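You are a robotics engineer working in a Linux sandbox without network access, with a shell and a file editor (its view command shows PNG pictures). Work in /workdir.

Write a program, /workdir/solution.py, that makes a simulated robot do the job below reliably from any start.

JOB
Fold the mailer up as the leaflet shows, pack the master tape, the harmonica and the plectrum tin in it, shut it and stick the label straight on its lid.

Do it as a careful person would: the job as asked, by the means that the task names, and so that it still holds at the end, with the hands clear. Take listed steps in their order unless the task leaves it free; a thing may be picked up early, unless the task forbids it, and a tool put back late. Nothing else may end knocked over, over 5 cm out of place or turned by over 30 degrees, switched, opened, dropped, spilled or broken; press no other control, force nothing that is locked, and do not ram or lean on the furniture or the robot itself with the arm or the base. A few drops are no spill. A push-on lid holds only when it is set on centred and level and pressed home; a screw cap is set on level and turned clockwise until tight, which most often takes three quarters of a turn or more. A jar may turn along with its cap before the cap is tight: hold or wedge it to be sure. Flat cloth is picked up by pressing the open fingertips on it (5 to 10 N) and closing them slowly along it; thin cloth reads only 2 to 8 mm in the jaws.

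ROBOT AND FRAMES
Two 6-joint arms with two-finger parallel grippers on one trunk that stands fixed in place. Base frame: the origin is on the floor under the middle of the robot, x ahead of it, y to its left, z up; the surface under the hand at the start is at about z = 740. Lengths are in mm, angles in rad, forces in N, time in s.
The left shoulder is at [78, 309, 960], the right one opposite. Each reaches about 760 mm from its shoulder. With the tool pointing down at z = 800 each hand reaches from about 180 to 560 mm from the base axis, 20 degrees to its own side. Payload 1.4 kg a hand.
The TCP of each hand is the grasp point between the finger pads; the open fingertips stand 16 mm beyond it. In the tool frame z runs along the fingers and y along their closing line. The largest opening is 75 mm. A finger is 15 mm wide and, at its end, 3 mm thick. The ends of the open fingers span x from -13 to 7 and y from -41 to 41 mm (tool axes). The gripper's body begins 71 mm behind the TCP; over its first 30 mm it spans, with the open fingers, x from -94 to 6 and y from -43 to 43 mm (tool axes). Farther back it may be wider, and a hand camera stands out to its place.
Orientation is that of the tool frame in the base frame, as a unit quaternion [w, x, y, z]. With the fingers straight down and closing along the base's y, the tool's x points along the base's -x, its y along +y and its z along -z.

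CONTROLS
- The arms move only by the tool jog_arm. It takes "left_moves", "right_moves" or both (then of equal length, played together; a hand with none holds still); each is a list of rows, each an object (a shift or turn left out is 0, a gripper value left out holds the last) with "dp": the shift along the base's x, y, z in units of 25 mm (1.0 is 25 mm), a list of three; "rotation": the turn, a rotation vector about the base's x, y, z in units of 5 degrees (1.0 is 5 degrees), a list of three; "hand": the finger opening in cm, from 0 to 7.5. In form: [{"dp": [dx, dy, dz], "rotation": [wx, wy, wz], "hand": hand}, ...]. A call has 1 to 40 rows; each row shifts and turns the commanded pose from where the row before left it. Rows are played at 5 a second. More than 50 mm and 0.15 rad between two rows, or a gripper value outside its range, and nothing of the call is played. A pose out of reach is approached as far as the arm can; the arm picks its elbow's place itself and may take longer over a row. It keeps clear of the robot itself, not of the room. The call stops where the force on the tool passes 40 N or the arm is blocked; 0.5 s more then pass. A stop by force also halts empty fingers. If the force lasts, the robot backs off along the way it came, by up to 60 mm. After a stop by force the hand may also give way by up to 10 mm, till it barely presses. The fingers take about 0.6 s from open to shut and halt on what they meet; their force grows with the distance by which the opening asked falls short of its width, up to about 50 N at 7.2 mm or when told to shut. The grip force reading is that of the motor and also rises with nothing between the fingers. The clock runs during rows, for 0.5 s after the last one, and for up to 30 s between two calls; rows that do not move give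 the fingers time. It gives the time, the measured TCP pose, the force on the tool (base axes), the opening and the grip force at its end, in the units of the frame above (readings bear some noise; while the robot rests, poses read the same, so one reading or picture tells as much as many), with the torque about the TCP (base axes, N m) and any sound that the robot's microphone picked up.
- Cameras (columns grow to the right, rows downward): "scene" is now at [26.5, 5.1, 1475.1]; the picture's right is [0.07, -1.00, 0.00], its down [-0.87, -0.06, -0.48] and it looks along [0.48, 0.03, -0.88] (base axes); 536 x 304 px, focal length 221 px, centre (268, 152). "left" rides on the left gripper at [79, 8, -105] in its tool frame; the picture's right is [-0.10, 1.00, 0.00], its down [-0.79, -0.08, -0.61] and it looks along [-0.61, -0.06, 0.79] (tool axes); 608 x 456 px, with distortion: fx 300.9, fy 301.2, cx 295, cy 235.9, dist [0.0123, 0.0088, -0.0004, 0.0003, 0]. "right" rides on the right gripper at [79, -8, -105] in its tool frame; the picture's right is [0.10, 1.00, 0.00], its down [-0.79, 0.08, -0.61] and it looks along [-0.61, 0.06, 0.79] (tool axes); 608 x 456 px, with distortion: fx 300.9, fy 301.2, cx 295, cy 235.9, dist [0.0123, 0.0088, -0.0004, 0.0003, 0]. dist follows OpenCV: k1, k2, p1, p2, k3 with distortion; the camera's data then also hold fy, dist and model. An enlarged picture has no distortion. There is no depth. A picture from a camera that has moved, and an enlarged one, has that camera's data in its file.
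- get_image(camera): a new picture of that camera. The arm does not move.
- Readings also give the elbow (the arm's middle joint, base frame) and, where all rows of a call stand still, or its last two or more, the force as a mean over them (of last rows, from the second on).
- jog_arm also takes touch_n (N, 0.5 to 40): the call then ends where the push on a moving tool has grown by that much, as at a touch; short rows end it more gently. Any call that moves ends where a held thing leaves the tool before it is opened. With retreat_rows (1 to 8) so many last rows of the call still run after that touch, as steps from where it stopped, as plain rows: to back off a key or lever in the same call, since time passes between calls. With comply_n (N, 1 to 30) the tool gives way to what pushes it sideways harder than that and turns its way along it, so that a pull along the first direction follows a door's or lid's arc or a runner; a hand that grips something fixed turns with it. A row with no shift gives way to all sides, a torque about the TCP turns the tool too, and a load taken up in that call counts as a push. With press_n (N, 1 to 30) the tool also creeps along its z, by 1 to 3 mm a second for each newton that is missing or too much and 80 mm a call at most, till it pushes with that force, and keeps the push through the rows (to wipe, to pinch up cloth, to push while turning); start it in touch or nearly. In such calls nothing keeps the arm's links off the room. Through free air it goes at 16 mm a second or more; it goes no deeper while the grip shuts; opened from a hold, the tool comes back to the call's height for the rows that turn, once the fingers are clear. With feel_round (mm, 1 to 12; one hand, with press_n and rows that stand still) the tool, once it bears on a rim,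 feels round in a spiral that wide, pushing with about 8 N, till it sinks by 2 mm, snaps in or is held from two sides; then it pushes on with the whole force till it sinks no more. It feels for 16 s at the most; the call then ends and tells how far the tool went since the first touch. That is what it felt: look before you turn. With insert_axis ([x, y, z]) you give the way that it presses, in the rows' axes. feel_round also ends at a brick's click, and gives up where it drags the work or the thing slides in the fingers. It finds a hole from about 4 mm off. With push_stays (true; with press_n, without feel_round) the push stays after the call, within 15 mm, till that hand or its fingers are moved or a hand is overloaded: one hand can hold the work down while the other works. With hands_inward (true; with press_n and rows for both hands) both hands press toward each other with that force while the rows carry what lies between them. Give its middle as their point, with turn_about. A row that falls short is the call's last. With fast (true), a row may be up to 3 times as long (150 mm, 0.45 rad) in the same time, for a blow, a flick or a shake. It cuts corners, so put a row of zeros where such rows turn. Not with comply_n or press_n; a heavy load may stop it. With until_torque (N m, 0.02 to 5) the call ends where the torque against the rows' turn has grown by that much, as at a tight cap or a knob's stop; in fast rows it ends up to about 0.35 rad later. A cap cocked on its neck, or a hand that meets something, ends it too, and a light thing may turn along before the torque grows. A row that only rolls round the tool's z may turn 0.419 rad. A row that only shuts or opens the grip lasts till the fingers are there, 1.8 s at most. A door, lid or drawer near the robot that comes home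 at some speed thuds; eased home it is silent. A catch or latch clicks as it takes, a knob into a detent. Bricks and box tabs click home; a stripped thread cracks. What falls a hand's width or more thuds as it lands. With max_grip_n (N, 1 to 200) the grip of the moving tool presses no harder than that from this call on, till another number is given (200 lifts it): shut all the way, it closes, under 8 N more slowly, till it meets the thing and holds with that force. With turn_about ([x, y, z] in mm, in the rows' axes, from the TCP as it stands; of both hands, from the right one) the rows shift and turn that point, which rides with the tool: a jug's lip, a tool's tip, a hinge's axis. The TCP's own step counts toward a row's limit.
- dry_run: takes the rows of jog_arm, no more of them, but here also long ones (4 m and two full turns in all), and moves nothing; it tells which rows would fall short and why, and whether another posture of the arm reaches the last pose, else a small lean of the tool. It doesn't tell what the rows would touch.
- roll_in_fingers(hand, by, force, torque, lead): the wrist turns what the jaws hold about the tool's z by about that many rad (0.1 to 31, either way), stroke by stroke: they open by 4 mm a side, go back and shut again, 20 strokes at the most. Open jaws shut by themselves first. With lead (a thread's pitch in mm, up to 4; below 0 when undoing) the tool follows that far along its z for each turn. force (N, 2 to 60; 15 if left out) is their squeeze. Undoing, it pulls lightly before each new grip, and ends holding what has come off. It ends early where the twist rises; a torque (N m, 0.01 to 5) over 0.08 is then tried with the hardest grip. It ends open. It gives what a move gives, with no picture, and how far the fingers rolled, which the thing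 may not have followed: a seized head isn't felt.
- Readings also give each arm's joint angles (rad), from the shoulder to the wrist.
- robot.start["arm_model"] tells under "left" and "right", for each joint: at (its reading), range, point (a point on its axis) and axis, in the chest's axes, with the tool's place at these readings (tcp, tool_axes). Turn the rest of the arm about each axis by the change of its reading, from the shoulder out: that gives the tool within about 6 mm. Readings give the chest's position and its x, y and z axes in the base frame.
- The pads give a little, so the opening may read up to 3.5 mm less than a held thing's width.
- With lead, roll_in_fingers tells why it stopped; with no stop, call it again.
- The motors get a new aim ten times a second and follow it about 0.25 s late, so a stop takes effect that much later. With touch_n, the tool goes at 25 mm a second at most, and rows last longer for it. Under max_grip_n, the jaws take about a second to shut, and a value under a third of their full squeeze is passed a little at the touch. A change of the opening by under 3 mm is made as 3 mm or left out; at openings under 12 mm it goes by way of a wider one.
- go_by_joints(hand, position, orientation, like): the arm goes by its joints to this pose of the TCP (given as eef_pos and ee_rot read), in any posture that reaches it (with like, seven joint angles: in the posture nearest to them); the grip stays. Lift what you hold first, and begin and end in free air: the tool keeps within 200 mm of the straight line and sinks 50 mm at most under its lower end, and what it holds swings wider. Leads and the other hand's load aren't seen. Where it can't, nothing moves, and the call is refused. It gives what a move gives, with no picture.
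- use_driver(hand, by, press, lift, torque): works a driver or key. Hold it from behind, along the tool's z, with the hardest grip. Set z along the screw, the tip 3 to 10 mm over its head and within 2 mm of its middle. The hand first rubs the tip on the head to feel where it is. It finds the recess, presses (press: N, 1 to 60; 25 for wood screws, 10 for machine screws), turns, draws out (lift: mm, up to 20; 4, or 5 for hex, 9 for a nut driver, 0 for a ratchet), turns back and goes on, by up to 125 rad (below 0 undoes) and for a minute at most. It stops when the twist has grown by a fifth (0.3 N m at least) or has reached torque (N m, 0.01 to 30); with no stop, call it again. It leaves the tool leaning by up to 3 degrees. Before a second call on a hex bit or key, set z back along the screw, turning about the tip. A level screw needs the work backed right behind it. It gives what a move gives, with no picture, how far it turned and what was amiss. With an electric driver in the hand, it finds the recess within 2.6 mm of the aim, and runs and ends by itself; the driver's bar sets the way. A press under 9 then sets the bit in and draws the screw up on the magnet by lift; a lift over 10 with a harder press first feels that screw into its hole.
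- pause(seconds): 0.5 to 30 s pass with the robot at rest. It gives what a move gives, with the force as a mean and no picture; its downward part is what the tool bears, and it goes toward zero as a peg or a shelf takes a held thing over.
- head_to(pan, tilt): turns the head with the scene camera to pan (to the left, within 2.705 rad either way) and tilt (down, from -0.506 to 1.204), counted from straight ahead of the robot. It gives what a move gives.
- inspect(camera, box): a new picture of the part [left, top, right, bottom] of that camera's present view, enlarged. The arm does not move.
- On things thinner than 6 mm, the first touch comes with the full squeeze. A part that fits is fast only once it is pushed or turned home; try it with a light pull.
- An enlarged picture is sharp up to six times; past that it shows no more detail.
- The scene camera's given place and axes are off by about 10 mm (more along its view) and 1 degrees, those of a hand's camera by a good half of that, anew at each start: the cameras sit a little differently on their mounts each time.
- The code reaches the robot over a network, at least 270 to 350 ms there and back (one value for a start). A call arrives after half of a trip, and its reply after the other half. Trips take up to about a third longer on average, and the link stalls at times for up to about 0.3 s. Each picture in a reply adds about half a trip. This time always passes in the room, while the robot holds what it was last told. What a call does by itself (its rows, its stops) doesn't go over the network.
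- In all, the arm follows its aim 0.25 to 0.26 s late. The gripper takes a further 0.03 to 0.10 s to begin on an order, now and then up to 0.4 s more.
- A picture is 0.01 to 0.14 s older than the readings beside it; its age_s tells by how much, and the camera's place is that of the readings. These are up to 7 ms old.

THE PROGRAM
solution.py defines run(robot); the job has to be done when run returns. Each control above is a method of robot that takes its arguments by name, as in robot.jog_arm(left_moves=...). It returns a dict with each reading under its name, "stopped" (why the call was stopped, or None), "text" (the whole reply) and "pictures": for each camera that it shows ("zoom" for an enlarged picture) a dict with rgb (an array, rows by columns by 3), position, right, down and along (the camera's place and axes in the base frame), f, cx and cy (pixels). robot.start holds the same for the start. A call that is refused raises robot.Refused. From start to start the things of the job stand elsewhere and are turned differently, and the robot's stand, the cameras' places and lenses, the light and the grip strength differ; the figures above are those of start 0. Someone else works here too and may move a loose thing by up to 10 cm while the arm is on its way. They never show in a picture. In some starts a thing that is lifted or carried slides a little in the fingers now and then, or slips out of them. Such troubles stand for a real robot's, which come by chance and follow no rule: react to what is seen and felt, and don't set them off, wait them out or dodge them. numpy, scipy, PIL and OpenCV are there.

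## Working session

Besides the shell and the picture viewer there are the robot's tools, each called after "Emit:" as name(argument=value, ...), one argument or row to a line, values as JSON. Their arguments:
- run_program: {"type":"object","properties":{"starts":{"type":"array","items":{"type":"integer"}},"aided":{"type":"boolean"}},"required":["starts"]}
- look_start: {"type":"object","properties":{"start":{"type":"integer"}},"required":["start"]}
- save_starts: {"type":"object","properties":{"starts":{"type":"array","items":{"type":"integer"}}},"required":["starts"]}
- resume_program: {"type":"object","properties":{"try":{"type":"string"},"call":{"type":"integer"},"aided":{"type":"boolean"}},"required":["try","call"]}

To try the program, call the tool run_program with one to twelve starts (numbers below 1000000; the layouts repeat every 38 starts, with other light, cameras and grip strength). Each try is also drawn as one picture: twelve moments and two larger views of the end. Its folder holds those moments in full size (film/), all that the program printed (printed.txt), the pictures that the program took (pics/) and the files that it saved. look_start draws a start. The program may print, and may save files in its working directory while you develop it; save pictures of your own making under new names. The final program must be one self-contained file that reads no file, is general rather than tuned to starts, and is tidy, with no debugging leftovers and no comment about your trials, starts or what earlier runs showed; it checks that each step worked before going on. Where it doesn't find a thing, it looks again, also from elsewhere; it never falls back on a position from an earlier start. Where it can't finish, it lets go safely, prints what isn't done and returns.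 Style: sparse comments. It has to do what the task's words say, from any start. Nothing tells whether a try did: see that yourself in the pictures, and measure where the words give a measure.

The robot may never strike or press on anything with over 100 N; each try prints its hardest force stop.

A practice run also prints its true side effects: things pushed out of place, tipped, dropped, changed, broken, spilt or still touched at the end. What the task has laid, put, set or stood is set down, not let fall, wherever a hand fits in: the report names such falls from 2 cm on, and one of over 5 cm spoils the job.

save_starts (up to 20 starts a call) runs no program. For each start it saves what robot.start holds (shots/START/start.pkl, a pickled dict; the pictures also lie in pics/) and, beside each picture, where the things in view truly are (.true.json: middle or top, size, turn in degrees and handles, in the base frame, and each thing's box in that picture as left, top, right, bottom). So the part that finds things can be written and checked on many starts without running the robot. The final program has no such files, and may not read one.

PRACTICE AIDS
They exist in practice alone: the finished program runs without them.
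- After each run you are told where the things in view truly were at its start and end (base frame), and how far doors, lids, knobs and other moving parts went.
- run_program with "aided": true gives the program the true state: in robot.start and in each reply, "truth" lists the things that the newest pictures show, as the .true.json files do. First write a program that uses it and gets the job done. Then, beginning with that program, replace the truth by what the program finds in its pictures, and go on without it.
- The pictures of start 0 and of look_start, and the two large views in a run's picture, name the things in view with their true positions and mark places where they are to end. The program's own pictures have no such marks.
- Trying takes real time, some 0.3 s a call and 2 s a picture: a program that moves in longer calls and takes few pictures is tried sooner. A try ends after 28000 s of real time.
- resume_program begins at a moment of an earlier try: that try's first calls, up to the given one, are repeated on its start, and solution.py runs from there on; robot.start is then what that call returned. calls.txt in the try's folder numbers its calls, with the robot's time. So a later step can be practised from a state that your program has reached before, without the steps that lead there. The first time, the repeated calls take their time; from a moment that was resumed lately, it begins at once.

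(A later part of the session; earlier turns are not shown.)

View /workdir/view/a.png

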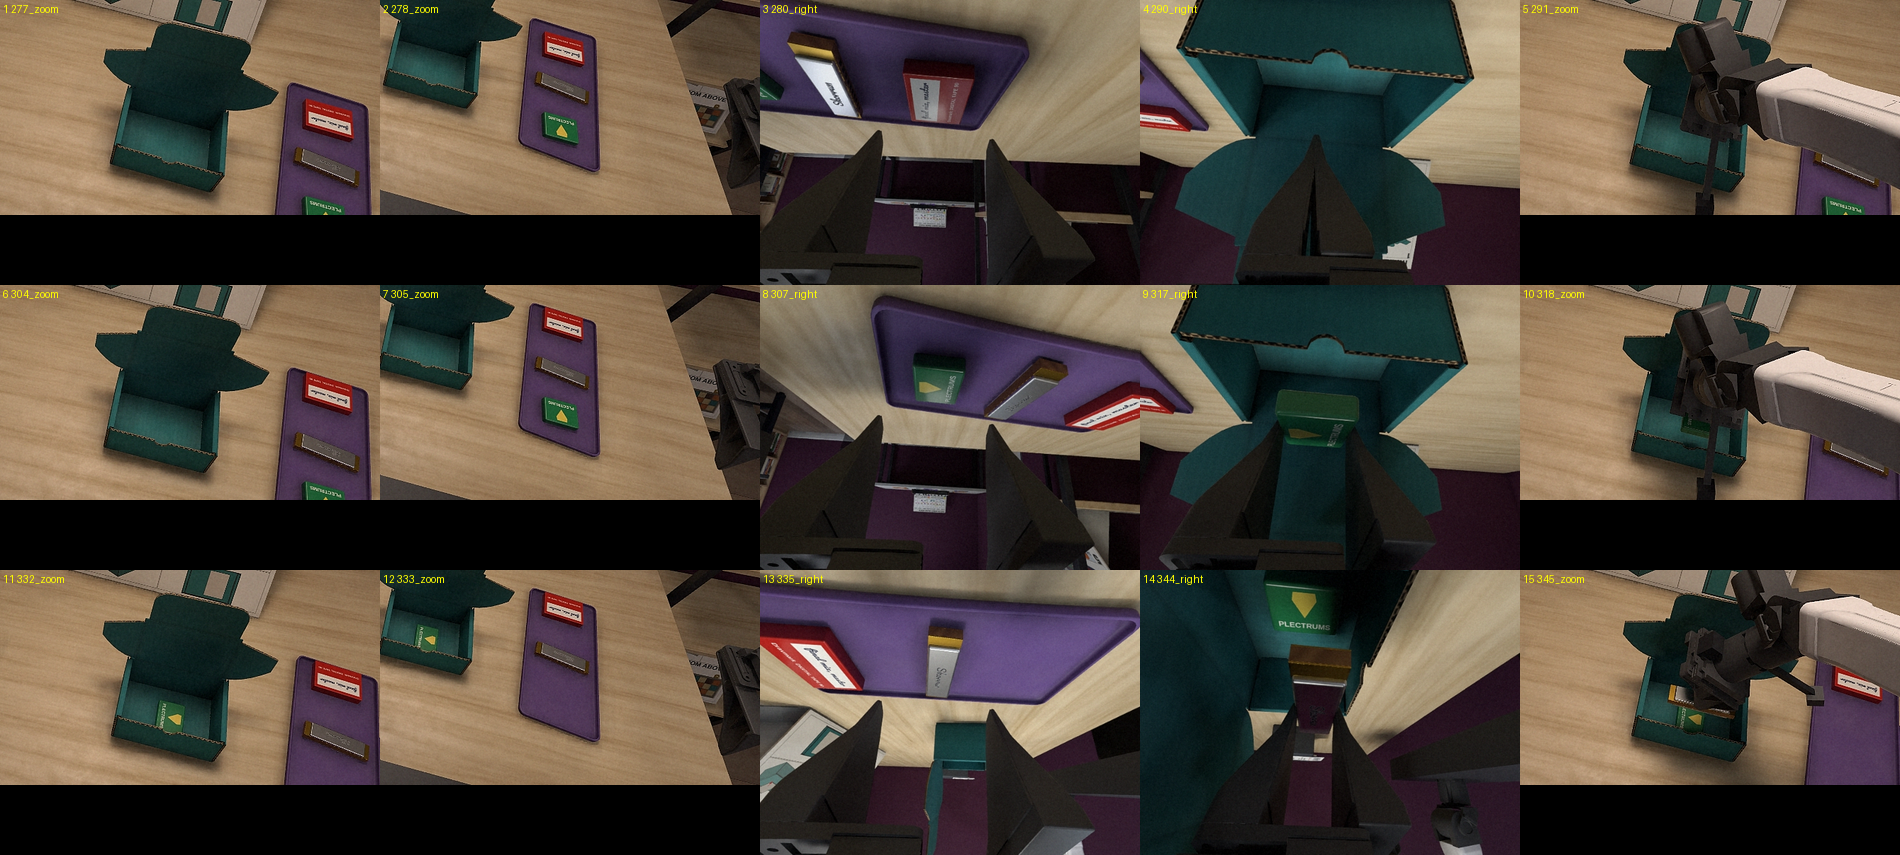

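```bash
cd /workdir; ls; wc -l *.py
```

```text
__pycache__
an1.pkl
an1.py
an2.py
an3.py
an4.py
an5.py
an6.py
an7.py
an8.py
arm.py
c1.py
c2.py
check.py
dev.py
dev2.py
draw.py
fake.py
geo.py
kin.py
layouts.py
lg.sh
lid.py
model.py
mont.py
opt.py
pack.py
pics
recs.py
rect.py
rig.py
runs
see.py
shots
solution.py
start0
start21.py
t1.py
t2.py
t3.py
t4.py
t5.py
task.py
tv.py
view
   20 an1.py
   25 an2.py
   14 an3.py
   12 an4.py
   11 an5.py
   10 an6.py
   11 an7.py
   12 an8.py
  149 arm.py
   18 c1.py
   23 c2.py
   63 check.py
   68 dev.py
   58 dev2.py
    7 draw.py
   50 fake.py
   27 geo.py
   95 kin.py
   26 layouts.py
  128 lid.py
  215 model.py
   19 mont.py
   16 opt.py
   71 pack.py
    6 recs.py
   23 rect.py
  350 rig.py
   70 see.py
   21 solution.py
    6 start21.py
   18 t1.py
   25 t2.py
   11 t3.py
   11 t4.py
   16 t5.py
  280 task.py
    7 tv.py
 1992 total
```

```bash
cd /workdir; cat kin.py arm.py geo.py
```

```text
import numpy as np
from scipy.spatial.transform import Rotation as Rot

SIDE = {'left': 1, 'right': -1}
Q_LOW = np.array([-2.583, -1.536, 0.035, -1.536, 0.035, -2.059])
Q_HIGH = np.array([3.019, 2.059, 3.054, 1.536, 3.107, 2.059])


def unit(v):
    v = np.asarray(v, float)
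    return v / np.linalg.norm(v)


def rot(axis, deg):
    return Rot.from_rotvec(unit(axis) * np.radians(deg)).as_matrix()


def rx(a):
    c, s = np.cos(a), np.sin(a)
    return np.array([[1, 0, 0], [0, c, -s], [0, s, c]])


def ry(a):
    c, s = np.cos(a), np.sin(a)
    return np.array([[c, 0, s], [0, 1, 0], [-s, 0, c]])


def rz(a):
    c, s = np.cos(a), np.sin(a)
    return np.array([[c, -s, 0], [s, c, 0], [0, 0, 1]])


def pose(p, R=None):
    T = np.eye(4)
    T[:3, 3] = p
    if R is not None:
        T[:3, :3] = R
    return T


def apply(T, p):
    return np.asarray(p, float) @ T[:3, :3].T + T[:3, 3]


def inv(T):
    return pose(-T[:3, :3].T @ T[:3, 3], T[:3, :3].T)


def rotvec(R):
    return Rot.from_matrix(R).as_rotvec()


def turn(v):
    return Rot.from_rotvec(v).as_matrix()


def tool_axes(z, x):
    z = unit(z)
    x = unit(np.asarray(x, float) - z * np.dot(x, z))
    return np.column_stack([x, np.cross(z, x), z])


def chain(hand, q):
    """Joint points, joint axes and the tool pose for six joint angles."""
    s = SIDE[hand]
    steps = [((60, 300 * s, 960), rz, -s * q[0], (0, 0, -s)),
             ((20, 0, 0), ry, q[1], (0, 1, 0)),
             ((0, 0, 264), ry, q[2] - np.pi / 2, (0, 1, 0)),
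             ((245, 0, 60), ry, q[3] - np.pi / 2, (0, 1, 0)),
             ((0, 0, -74), rx, s * (q[4] - np.pi / 2), (s, 0, 0)),
             ((0, 0, -35.3), rz, s * q[5], (0, 0, s))]
    p, R, points, axes = np.zeros(3), np.eye(3), [], []
    for shift, f, angle, axis in steps:
        p = p + R @ shift
        R = R @ f(angle)
        points.append(p)
        axes.append(R @ axis)
    return np.array(points), np.array(axes), pose(p + R @ (-44, 0, -131), R @ np.diag([-1., 1, -1]))


def ik(hand, T):
    """Joint angles for a tool pose and the margin (rad) to the nearest limit."""
    s = SIDE[hand]
    w = apply(T, (-44, 0, -166.3)) - (60, 300 * s, 960)
    heading = np.arctan2(w[1], w[0])
    M = rz(-heading) @ T[:3, :3] @ np.diag([-1., 1, -1])
    pitch, yaw, roll = np.arctan2(M[0, 2], M[2, 2]), -np.arcsin(np.clip(M[1, 2], -1, 1)), np.arctan2(M[1, 0], M[1, 1])
    a, b = np.hypot(w[0], w[1]) - 20 + 74 * np.sin(pitch), w[2] + 74 * np.cos(pitch)
    fore, d = np.hypot(245, 60), np.hypot(a, b)
    c = (d * d - 264 ** 2 - fore ** 2) / (2 * 264 * fore)
    bend = np.arccos(np.clip(c, -1, 1))
    q1 = np.arctan2(a, b) - np.arctan2(fore * np.sin(bend), 264 + fore * np.cos(bend))
    q2 = bend + np.arctan2(60, 245)
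    q = np.array([-s * heading, q1, q2, pitch + np.pi - q1 - q2, np.pi / 2 + s * yaw, s * roll])
    return q, min((q - Q_LOW).min(), (Q_HIGH - q).min(), bend if c < 1 else 1 - c)
from model import *
from functools import lru_cache

TABLE = 740.
HANDS = ('left', 'right')
FRICTION = np.radians([.38, 1.3, .9, .6, .65, .65])
STIFFNESS = np.array([80., 80., 80., 10., 10., 10.])
DELAY = np.array([.3, .3, .3, .75, .75, .75])
FINGER = [(16, -4, 2.5), (-8, -28, 6), (-35, -54, 19), (-49, -78, 27), (-51, -93, 28), (-66, -93, 28)]
TIP = np.array([1., 0, 16])
MODEL_MEAN = np.r_[np.zeros(18), 0, 0, .08, .3, .3, .1, -.15, -.08, -.03, 0, -.05, -.07]
MODEL_SIGMA = np.r_[[10] * 3, 1, 1, 1.5, 1.5, 1, 1, 3, 2, 2, [4] * 3, [.5] * 3, .02, .05, .08, .15, .15, .1, [.1] * 6]


def block(x, y, z):
    return np.array([(a, b, c) for a in x for b in y for c in z], float)


BALL = np.vstack([np.eye(3), -np.eye(3), block(*[(-.58, .58)] * 3)])


def hand_parts(opening):
    """Convex pieces of the gripper and its camera, in the tool frame."""
    parts = []
    for s in (-1, 1):
        cuts = [block((x, 6), (s * opening / 2, s * (opening / 2 + t)), (z,)) for z, x, t in FINGER]
        parts += [np.vstack(pair) for pair in zip(cuts, cuts[1:])]
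    return parts + [block((-94, 6), (-44, 44), (-66, -86)), block((-73, -15), (-29, 29), (-86, -140)),
                    block((-94, -70), (-16, 16), (-86, -104)), block((-20, 70), (-12, 12), (-113, -123)),
                    block((66, 98), (-22, 22), (-102, -134))]


def filled(part, step=20):
    """Points throughout a piece that is given by its eight corners."""
    p = part.reshape(2, 2, 2, 3)
    for axis in range(3):
        a, b = np.moveaxis(p, axis, 0)
        p = np.moveaxis(np.linspace(a, b, int(np.abs(b - a).max() / step) + 2), 0, axis)
    return p.reshape(-1, 3)


@lru_cache(None)
def hand_points(opening):
    return np.vstack([filled(p) for p in hand_parts(opening)])


def arm_points(hand, q, opening):
    points, _, T = chain(hand, q)
    spine = [*points[1:5], apply(T, (-44, 0, -140))]
    links = [np.linspace(a, b, n)[:, None] + r * BALL for a, b, n, r in zip(spine, spine[1:], (8, 9, 3, 3), (45, 42, 38, 33))]
    return np.vstack([apply(T, hand_points(round(opening)))] + [p.reshape(-1, 3) for p in links])


def gravity_torque(points, axes, T):
    masses = ((1, (points[1] + points[2]) / 2, 1.4), (2, (points[2] + points[3]) / 2, 1.), (3, points[4], .45),
              (4, points[5], .4), (5, apply(T, (-30, 0, -100)), .8))
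    out = np.zeros(6)
    for last, c, m in masses:
        d = c - points[:last + 1]
        out[:last + 1] += .00981 * m * (d[:, 0] * axes[:last + 1, 1] - d[:, 1] * axes[:last + 1, 0])
    return out


def between(A, B, t):
    return pose(A[:3, 3] + t * (B[:3, 3] - A[:3, 3]), turn(t * rotvec(B[:3, :3] @ A[:3, :3].T)) @ A[:3, :3])


def gap(A, B):
    return np.linalg.norm(A[:3, 3] - B[:3, 3]), np.degrees(np.linalg.norm(rotvec(A[:3, :3] @ B[:3, :3].T)))


def read_pose(reply, hand):
    w = reply[hand + '_ee_rot']
    return pose(reply[hand + '_eef_pos'], Rot.from_quat([*w[1:], w[0]]).as_matrix())


class Arm:
    """One arm: what its motors read, where that truly puts the hand, and what to command."""
    load = np.zeros((0, 3))

    def __init__(self, hand, reply):
        self.hand, self.side = hand, SIDE[hand]
        self.model = MODEL_MEAN.copy()
        self.command = read_pose(reply, hand)
        self.read(reply)
        self.grip = self.opening
        self.way = np.zeros(6)
        self.aim = self.at
        self.push = np.zeros(3)
        self.sightings, self.fingers, self.lost = [], None, False

    def read(self, reply):
        self.q = ik(self.hand, read_pose(reply, self.hand))[0]
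        self.lag = ik(self.hand, self.command)[0] - self.q
        self.opening = reply[self.hand + '_opening']
        self.felt = np.array(reply.get(self.hand + '_mean force', reply[self.hand + '_wrist_force']))

    def true_pose(self, q, way, model=None):
        m = self.model if model is None else model
        off = m[6:12] + m[18:24] * gravity_torque(*chain(self.hand, q)) + m[24:] * way
        centre = pose((380, 0, 800))
        return centre @ nudge(m[:6]) @ inv(centre) @ chain(self.hand, q + np.radians(off))[2]

    @property
    def slack(self):
        return np.clip(np.degrees(self.lag) / .4, -1, 1)

    @property
    def at(self):
        return self.true_pose(self.q, self.slack)

    def joints_for(self, T, way=0):
        N = T
        for _ in range(3):
            q, margin = ik(self.hand, N)
            N = N @ inv(self.true_pose(q, way)) @ T if margin > -.3 and np.allclose(chain(self.hand, q)[2], N, atol=1) else N
        return ik(self.hand, N)

    def margin(self, T):
        return self.joints_for(T)[1]

    def yielding(self, q, force):
        """How far each motor has to be driven past q for the fingertips to push with this force."""
        points, axes, T = chain(self.hand, q)
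        return np.cross(axes, apply(T, TIP) - points) @ force / 1000 / STIFFNESS

    def compliance(self):
        """How far the fingertips give to a force, in mm/N."""
        points, axes, T = chain(self.hand, self.q)
        J = np.cross(axes, apply(T, TIP) - points)
        return J.T @ (J / STIFFNESS[:, None]) / 1000

    def rows(self, poses, pushes):
        """Commanded poses that lead the joints' friction and delay, so that the hand itself follows the given ones."""
        path, drive = [self.q], []
        for T, push in zip(poses, pushes):
            q = self.joints_for(T, self.way)[0]
            self.way = np.clip(self.way + (q - path[-1]) / np.radians(.12), -1, 1)
            path.append(q)
            drive.append(q + FRICTION * self.way + self.yielding(q, push))
        for i in range(len(drive) - 1):
            drive[i] += DELAY * (path[i + 2] - path[i]) / 2
        return [chain(self.hand, np.clip(u, Q_LOW + .004, Q_HIGH - .004))[2] for u in drive]

    def links(self):
        points, _, _ = chain(self.hand, self.q)
        shift = self.at[:3, 3] - chain(self.hand, self.q)[2][:3, 3]
        return [np.vstack([points[i] + shift + r * BALL, points[i + 1] + shift + r * BALL])
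                for i, r in ((1, 50), (2, 62), (3, 62), (4, 50))]
from rig import *

EDGE = np.array([-7, 2.8, 13.])


def axes(out, near, spin, side=1):
    """Fingers down, camera toward -y; then spun, leaned toward -y and leaned outward (degrees)."""
    out, near, spin = np.radians([out * side, near * side ** 0, spin * side])
    return ry(out) @ rx(near) @ rz(spin) @ tool_axes(DOWN, (0, -1, 0))


def flap_axes(lean, twist, spin, way):
    lean, twist, spin = np.radians([lean, twist * way, spin * way])
    return ry(lean) @ rx(twist) @ rz(spin) @ tool_axes(DOWN, (0, -way, 0))


def placed(frame, point, R, tip=TIP):
    R = frame[:3, :3] @ R
    return pose(apply(frame, point) - R @ tip, R)


def crease(box, x, y, outward):
    return box @ level(x, y, outward, 1.5)


def polar(angle, r, y=0., behind=0.):
    return ry(-np.radians(angle)) @ (r, y, -behind)
```

```bash
cd /workdir; cat rig.py
```

```text
import re
from arm import *
from scipy.optimize import least_squares
from scipy.spatial import cKDTree

DOWN = np.array([0, 0, -1.])
UP = -DOWN
BODY = np.array([155, 865.])
LEVER = np.array([450, 450, 380, 250, 200, 100.])


class Failed(Exception):
    pass


def log(*a):
    pass


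class Rig:
    """Motion and pictures, in a frame in which the table top is level at z = TABLE."""
    clicks = 0

    def __init__(self, robot):
        self.robot, self.reply = robot, robot.start
        self.left, self.right = self.arms = [Arm(h, robot.start) for h in HANDS]
        self.head = View(robot.start['pictures']['scene'])
        self.head_fix, self.woods = np.eye(4), {}
        self.mounts = {a.hand: inv(read_pose(robot.start, a.hand)) @ View(robot.start['pictures'][a.hand]).T for a in self.arms}

    def call(self, name, **arguments):
        reply = getattr(self.robot, name)(**arguments)
        self.clicks += str(reply.get('heard')).count('click')
        return reply

    def move(self, goals, speed=30, spin=7, grip=None, push=None, rest=0, **options):
        """Lead the arms through lists of true poses, openings and fingertip forces; speed and spin are mm and degrees a row."""
        grip, push = grip or {}, push or {}
        goals = {a: [g] if isinstance(g, np.ndarray) else list(g) for a, g in goals.items()}
        for a in (*grip, *push):
            goals.setdefault(a, [a.aim])
        forces = {a: np.reshape(push.get(a, a.push), (-1, 3)).astype(float) for a in goals}
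        paths, pushes, marks = {a: [] for a in goals}, {a: [] for a in goals}, [0]
        for i in range(max(map(len, goals.values()))):
            legs = {a: (g[min(i, len(g) - 1)], forces[a][min(i, len(forces[a]) - 1)]) for a, g in goals.items()}
            n = int(np.ceil(max(max(*np.array(gap(a.aim, T)) / (speed, spin), np.linalg.norm(F - a.push) / 4, .5)
                                for a, (T, F) in legs.items()) - 1e-6))
            for a, (T, F) in legs.items():
                paths[a] += [between(a.aim, T, (k + 1) / n) for k in range(n)]
                pushes[a] += [a.push + (F - a.push) * (k + 1) / n for k in range(n)]
                a.aim, a.push = T, F
            marks.append(marks[-1] + n)
        openings = {a: np.interp(range(marks[-1] + 1), marks, [a.grip, *g]) if np.ndim(g) else [g] for a, g in grip.items()}
        for a in grip:
            a.grip = openings[a][-1]
        return self.play({a: a.rows(paths[a], pushes[a]) for a in goals}, openings, max(rest, any(map(np.ndim, grip.values()))), **options)

    def play(self, plans, openings, rest=0, **options):
        """Send commanded poses and openings to the robot. A flap that slips out of the jaws ends a call; the rest is then sent anew."""
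        count = max(map(len, plans.values()))
        steps = [{a: (p[min(i, count - 1)], openings[a][i] if i < len(openings.get(a, ())) else None) for a, p in plans.items()}
                 for i in range(count + rest)]
        while steps:
            rows, owners = {a: [] for a in steps[0]}, []
            for i, step in enumerate(steps):
                n = int(max(max(np.array(gap(a.command, T)) / (49, 8.5)) for a, (T, _) in step.items())) + 1
                if len(owners) + n > 40:
                    break
                owners += [i] * n
                for a in rows:
                    T, width = step.get(a, (a.command, None))
                    row = {'dp': ((T[:3, 3] - a.command[:3, 3]) / 25 / n).round(5).tolist(),
                           'rotation': (np.degrees(rotvec(T[:3, :3] @ a.command[:3, :3].T)) / 5 / n).round(5).tolist()}
                    rows[a] += [row if width is None else dict(row, hand=float(np.clip(width, 0, 75)) / 10)] * n
                    a.command = T
            self.reply = self.call('jog_arm', **{a.hand + '_moves': r for a, r in rows.items()}, **options)
            stopped = self.reply['stopped']
            short = [a for a in rows if a.hand + ' hand out of reach' in self.reply['text']]
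            slipped = stopped and 'held thing left' in stopped and not short and not any(len(a.load) for a in self.arms)
            if slipped:
                row = re.search(r'row (\d+)', stopped)
                steps = steps[owners[min(int(row[1]) if row else 40, len(owners)) - 1]:]
                steps[0] = {**{a: (a.command, None) for a in self.arms}, **steps[0]}
            else:
                steps = steps[owners[-1] + 1:]
            for a in self.arms:
                if stopped or a in short:
                    a.command, a.lost = read_pose(self.reply, a.hand), a.lost or a in short
                a.read(self.reply)
                if (stopped or a in short) and not slipped:
                    a.aim, a.way, a.push = a.at, np.zeros(6), np.zeros(3)
            if (stopped or short) and not slipped:
                raise Failed(stopped or 'a hand could not get to its aim')

    def resync(self, a):
        """In free air: give the arm an absolute aim, so that its commanded pose is known again."""
        T = read_pose(self.reply, a.hand)
        x, y, z, w = Rot.from_matrix(T[:3, :3]).as_quat()
        self.reply = self.call('go_by_joints', hand=a.hand, position=T[:3, 3].tolist(), orientation=[w, x, y, z],
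                               like=list(self.reply[a.hand + '_joint angles']))
        a.command, a.lost = T, False
        a.read(self.reply)

    def swing(self, goals, **options):
        """Go straight in joint space."""
        paths = {}
        for a, T in goals.items():
            q0, q1 = ik(a.hand, a.aim)[0], ik(a.hand, T)[0]
            paths[a] = [chain(a.hand, q0 + (q1 - q0) * t)[2] for t in np.linspace(0, 1, 5)[1:]]
        return self.move(paths, **{'speed': 45, 'spin': 8, **options})

    def travel(self, a, goal, obstacles, opening=None, **options):
        """Go through free air, round the obstacles and the other arm."""
        other = self.arms[a is self.left]
        tree = cKDTree(np.vstack([obstacles, arm_points(other.hand, ik(other.hand, other.aim)[0], other.opening)]))
        width = max(a.opening, opening or 0)
        stops = [ik(a.hand, T)[0] for T in (a.aim, goal)]

        def room(q):
            p = np.vstack([arm_points(a.hand, q, width), apply(chain(a.hand, q)[2], a.load)])
            return min(tree.query(p, distance_upper_bound=40)[0].min(), p[:, 2].min() - TABLE, (p[:, ::2] - BODY).max(1).min())

        def span(p, q):
            return np.linalg.norm((p - q) * LEVER)
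        ends = [(q, room(q)) for q in stops]

        @lru_cache(None)
        def clear(i, j):
            way = np.linspace(stops[i], stops[j], int(span(stops[i], stops[j]) / 20) + 2)[1:-1]
            return all(room(q) > min(35, *(r - 4 + span(q, end) / 8 for end, r in ends)) for q in way)
        route, dice = (0, 1), np.random.default_rng(0)
        while not all(clear(*sorted(leg)) for leg in zip(route, route[1:])):
            if len(stops) > 150:
                raise Failed('the %s arm found no free way' % a.hand)
            for _ in range(60):
                q = stops[0] + (stops[1] - stops[0]) * dice.random() + dice.normal(size=6) * dice.uniform(20, 130) / LEVER.clip(250)
                if min((q - Q_LOW).min(), (Q_HIGH - q).min(), q[2] - .4) > .12 and room(q) > 38:
                    stops.append(q)
            routes = sorted(((0, i, j, 1) for i in range(len(stops)) for j in range(len(stops))),
                            key=lambda r: sum(span(stops[i], stops[j]) for i, j in zip(r, r[1:])))
            route = next((r for r in routes if all(clear(*sorted(leg)) for leg in zip(r, r[1:]))), route)
        way = [q for i, j in zip(route, route[1:]) if i != j for q in np.linspace(stops[i], stops[j], int(span(stops[i], stops[j]) / 80) + 2)[1:]]
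        log('travel', a.hand, route, len(stops), round(sum(span(stops[i], stops[j]) for i, j in zip(route, route[1:]))), [round(min(r, 99)) for _, r in ends])
        return self.move({a: [chain(a.hand, q)[2] for q in way]}, grip=None if opening is None else {a: opening}, **{'speed': 42, 'spin': 8, **options})

    def settle(self, *arms, within=1., tries=3):
        """Work off what the joints' friction has left of the way to the aim."""
        for _ in range(tries):
            plans = {}
            for a in arms:
                if np.linalg.norm(apply(a.at, TIP) - apply(a.aim, TIP)) > within:
                    short = a.joints_for(a.aim, a.slack)[0] - a.q
                    stuck = np.abs(short) < np.radians(.06)
                    drive = np.where(a.lag * short > 0, np.maximum(np.abs(a.lag), .8 * FRICTION), .8 * FRICTION)
                    a.way = np.where(stuck, a.way, np.sign(short))
                    plans[a] = [chain(a.hand, a.q + np.where(stuck, .7 * a.lag, short + np.sign(short) * drive))[2]]
            if not plans:
                break
            self.play(plans, {}, rest=1)

    def lead(self, a, steps, most=4., stray=22, **options):
        """Go through (pose, expected force) steps, and learn from each miss what force the work really takes."""
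        extra = np.zeros(3)
        for T, push in steps:
            for _ in range(3):
                self.move({a: T}, push={a: push + extra}, rest=1, **options)
                miss = apply(T, TIP) - apply(a.at, TIP)
                log('lead', miss, extra, self.angles())
                if np.linalg.norm(miss) > stray:
                    raise Failed('the %s hand was held off its way' % a.hand)
                extra = extra + .6 * np.linalg.solve(a.compliance() + np.eye(3), miss)
                extra *= most / max(np.linalg.norm(extra), most)
                if np.linalg.norm(miss) < 6:
                    break

    def look(self, camera, box=None):
        if box is None:
            reply = self.call('get_image', camera=camera)
        else:
            reply = self.call('inspect', camera=camera, box=[float(b) for b in box])
        view = View(next(iter(reply['pictures'].values())))
        if camera == 'scene':
            view.T = view.T @ self.head_fix
        else:
            a = self.arms[HANDS.index(camera)]
            view.T = self.camera(a)
        hidden = np.zeros(view.size[::-1], np.uint8)
        for a in self.arms:
            parts = [apply(a.at, p) for p in hand_parts(a.opening)]
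            for p in parts[:-3] if a.hand == camera else parts + a.links():
                if apply(inv(view.T), p)[:, 2].min() > 5:
                    cv2.fillConvexPoly(hidden, cv2.convexHull(view.project(p).clip(-5e3, 5e3).astype(np.int32)), 1)
        view.hidden = cv2.dilate(hidden, np.ones((9, 9), np.uint8))
        if camera not in self.woods:
            self.woods[camera] = view.wood_tint()
        view.wood = self.woods[camera]
        return view

    def camera(self, a, model=None):
        m = a.model if model is None else model
        return a.true_pose(a.q, a.slack, m) @ nudge(m[12:18]) @ self.mounts[a.hand]

    def zoom(self, points, margin=10):
        """An enlarged picture from the head that holds these points."""
        uv = self.head.project(np.array(points), self.head.T @ self.head_fix)
        lo, hi = uv.min(0) - margin, uv.max(0) + margin
        return self.look('scene', [*np.maximum(lo, 0), *np.minimum(hi, self.head.size)])


def level(x, y, yaw, z=TABLE):
    return pose((x, y, z), rz(np.radians(yaw)))


def yaw_of(T):
    return np.degrees(np.arctan2(T[1, 0], T[0, 0]))


def wrap(angle, period=360):
    return (angle + period / 2) % period - period / 2


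def park_pose(a):
    return pose((250, 440 * a.side, 1000), tool_axes(DOWN, (-1, 0, 0)))


def find_blank(view):
    """Coarse pose of the flat blank, and the share of it that shows teal."""
    step = 5
    X, Y = np.meshgrid(np.arange(-100, 1100, step), np.arange(-750, 750, step))
    uv = view.project(np.stack([X, Y, 0 * X + TABLE], -1))
    teal = view.sample(view.teal.astype('f4'), uv) * view.inside(uv)
    known = view.inside(uv) & (view.sample(view.hidden, uv, 0) == 0)
    score = np.where(known, 2 * teal - 1, 0).astype('f4')
    best = (-1e9,)
    for yaw in range(0, 360, 4):
        shape = np.zeros((131, 131), np.uint8)
        for _, _, _, outline in PANELS.values():
            p = np.array(outline) @ rz(np.radians(yaw))[:2, :2].T / step + 65
            cv2.fillPoly(shape, [np.round(p * 8).astype(np.int32)], 1, shift=3)
        _, value, _, (i, j) = cv2.minMaxLoc(cv2.matchTemplate(score, shape.astype('f4'), cv2.TM_CCORR))
        best = max(best, (value / shape.sum(), X[0, i + 65], Y[j + 65, 0], yaw))
    return level(*best[1:]), best[0]


def outline_points(box, angles, names=None):
    return np.vstack([apply(box @ P, [(x, y, 0) for x, y in PANELS[n][3]])
                      for n, P in panel_poses(angles).items() if not names or n in names])


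def calibrate_head(rig, box):
    """Fit the head camera and the flat blank to each other."""
    points = outline_points(box, {})
    uv = rig.head.project(points)
    lo, hi = np.maximum(uv.min(0) - 8, 0), np.minimum(uv.max(0) + 8, rig.head.size)
    mid = (lo[1] + hi[1]) / 2
    views = [rig.look('scene', (lo[0], top, hi[0], bottom)) for top, bottom in ((lo[1], mid), (mid, hi[1]))]
    x, _, good, total = fit(views, lambda x: (box @ level(*x[:3], 0), {}, [v.T @ nudge(x[3:]) for v in views]),
                            [30, 30, 10, 6, 6, 10, .7, .7, .7], (30, 20, 12, 8, 5, 3, 3))
    log('head', x, good, total)
    if good < .6 * total or good < 150:
        return None
    rig.head_fix = rig.head_fix @ nudge(x[3:])
    return box @ level(*x[:3], 0)


def viewing_pose(target, distance, R):
    return pose(np.array(target) - R @ (np.array([79, 0, -105]) + distance * np.array([-.61, 0, .79])), R)


def sight_blank(rig, a, box):
    view = rig.look(a.hand)
    A = view.T @ inv(rig.mounts[a.hand])
    wide = len(a.sightings) < 2
    x, C, good, total = fit([view], lambda x: (box, {}, [A @ nudge(x) @ rig.mounts[a.hand]]), [12] * 3 + [4] * 3,
                            (40, 30, 20, 10, 6, 4, 3, 3) if wide else (24, 14, 8, 4, 3, 3))
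    log('sight', a.hand, x, good, total)
    if good > .6 * total and good > 90:
        a.sightings.append((a.q, a.slack, A @ nudge(x), np.linalg.cholesky(C + np.diag([.3] * 3 + [.07] * 3) ** 2)))
        refit_arm(rig, a)


def sight_fingers(rig, a):
    """Find the open fingertips in the hand's own picture: that ties the camera to them."""
    view = rig.look(a.hand, (165, 160, 425, 290))
    points, ways = [], []
    for s in (-1, 1):
        edge = np.array([(6, 5.7, -6), (6, 2.5, 14.5), (6, 1.8, 16), (6, 0, 16), (-4, 0, 16), (-24, 0, -4)])
        edge = (edge + (0, a.opening / 2, 0)) * (1, s, 1)
        for i, n in ((0, 8), (2, 3), (3, 4), (4, 8)):
            points += [edge[i] + (edge[i + 1] - edge[i]) * t for t in np.linspace(.2, .8, n)]
            ways += [unit(edge[i + 1] - edge[i]) * s] * n
    points, ways = np.array(points), np.array(ways)
    light = np.log(view.smooth.sum(-1) + 20)
    x = a.model[12:18].copy()

    def pixels(x, p=points):
        return view.project(p, nudge(x) @ rig.mounts[a.hand])
    for reach in (30, 16, 8, 4):
        uv = pixels(x)
        d = pixels(x, points + ways) - uv
        n = d[:, ::-1] * (-1, 1) / np.linalg.norm(d, axis=1, keepdims=True)
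        steps = np.arange(-reach - 2, reach + 2.1, .5)
        profile = view.sample(light, uv[:, None] + steps[:, None] * n[:, None])
        rise = np.minimum(profile[:, 6:-2] - profile[:, 2:-6], 1) * (profile[:, :-8] < np.median(profile[:, 0]) + .3)
        seen, keep = uv + steps[4:-4][rise.argmax(1), None] * n, rise.max(1) > .12
        x = least_squares(lambda x: np.r_[np.sum((pixels(x) - seen) * n, 1)[keep] / 2, (x - a.model[12:18]) / ([4] * 3 + [.3] * 3)],
                          x, loss='cauchy', f_scale=reach / 6).x
    keep &= np.abs(np.sum((pixels(x) - seen) * n, 1)) < 2.5
    log('fingers', a.hand, x - a.model[12:18], keep.sum(), len(keep))
    if keep.mean() > .7:
        a.fingers = (view.f, view.c, points[keep], seen[keep], n[keep])
        refit_arm(rig, a)


def refit_arm(rig, a):
    def errors(y):
        m = MODEL_MEAN + y * MODEL_SIGMA
        out = [y]
        if a.fingers:
            f, c, points, seen, n = a.fingers
            p = apply(inv(nudge(m[12:18]) @ rig.mounts[a.hand]), points)
            out.append(np.sum((p[:, :2] / p[:, 2:] * f + c - seen) * n, 1) / 4)
        for q, way, seen, L in a.sightings:
            E = inv(seen) @ a.true_pose(q, way, m) @ nudge(m[12:18])
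            out.append(np.linalg.solve(L, np.r_[E[:3, 3], np.degrees(rotvec(E[:3, :3]))]))
        return np.concatenate(out)
    before = a.at
    result = least_squares(errors, (a.model - MODEL_MEAN) / MODEL_SIGMA, loss='soft_l1', f_scale=2.5, max_nfev=6)
    a.model = MODEL_MEAN + result.x * MODEL_SIGMA
    a.aim = a.at @ inv(before) @ a.aim
    return result.cost


def calibrate_arm(rig, a, box):
    """Look at the flat blank from many postures and fit the arm's errors."""
    centre = apply(box, (0, 30, 0))
    heading = np.degrees(np.arctan2(centre[1] - 300 * a.side, centre[0] - 60))
    for lean, tilt, roll, distance in ((0, 0, 0, 300), (10, 30, -50, 240), (-35, 20, -80, 230), (-40, -30, 10, 200),
                                       (0, -35, 70, 230), (-25, 10, 95, 220), (5, 40, 30, 230), (-5, -10, -30, 190),
                                       (-45, 35, 40, 210), (-20, -35, -70, 230)):
        for shrink in (1, .8, .6, .4):
            R = rot(UP, heading) @ rot((0, 1, 0), lean * shrink) @ rot((1, 0, 0), tilt * shrink) @ rot(UP, roll * shrink)
            T = viewing_pose(centre, distance, R @ tool_axes(DOWN, (-1, 0, 0)))
            T[2, 3] += max(0, TABLE + 110 - min(apply(T, p)[:, 2].min() for p in hand_parts(0)))
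            if ik(a.hand, T)[1] > .1 and (T[:3, :3] @ (-.61, 0, .79))[2] < -.55:
                rig.swing({a: T}, grip={a: 0}, rest=1)
                sight_blank(rig, a, box)
                break
    if len(a.sightings) < 5:
        raise Failed('the %s hand could not see the blank well enough' % a.hand)
```

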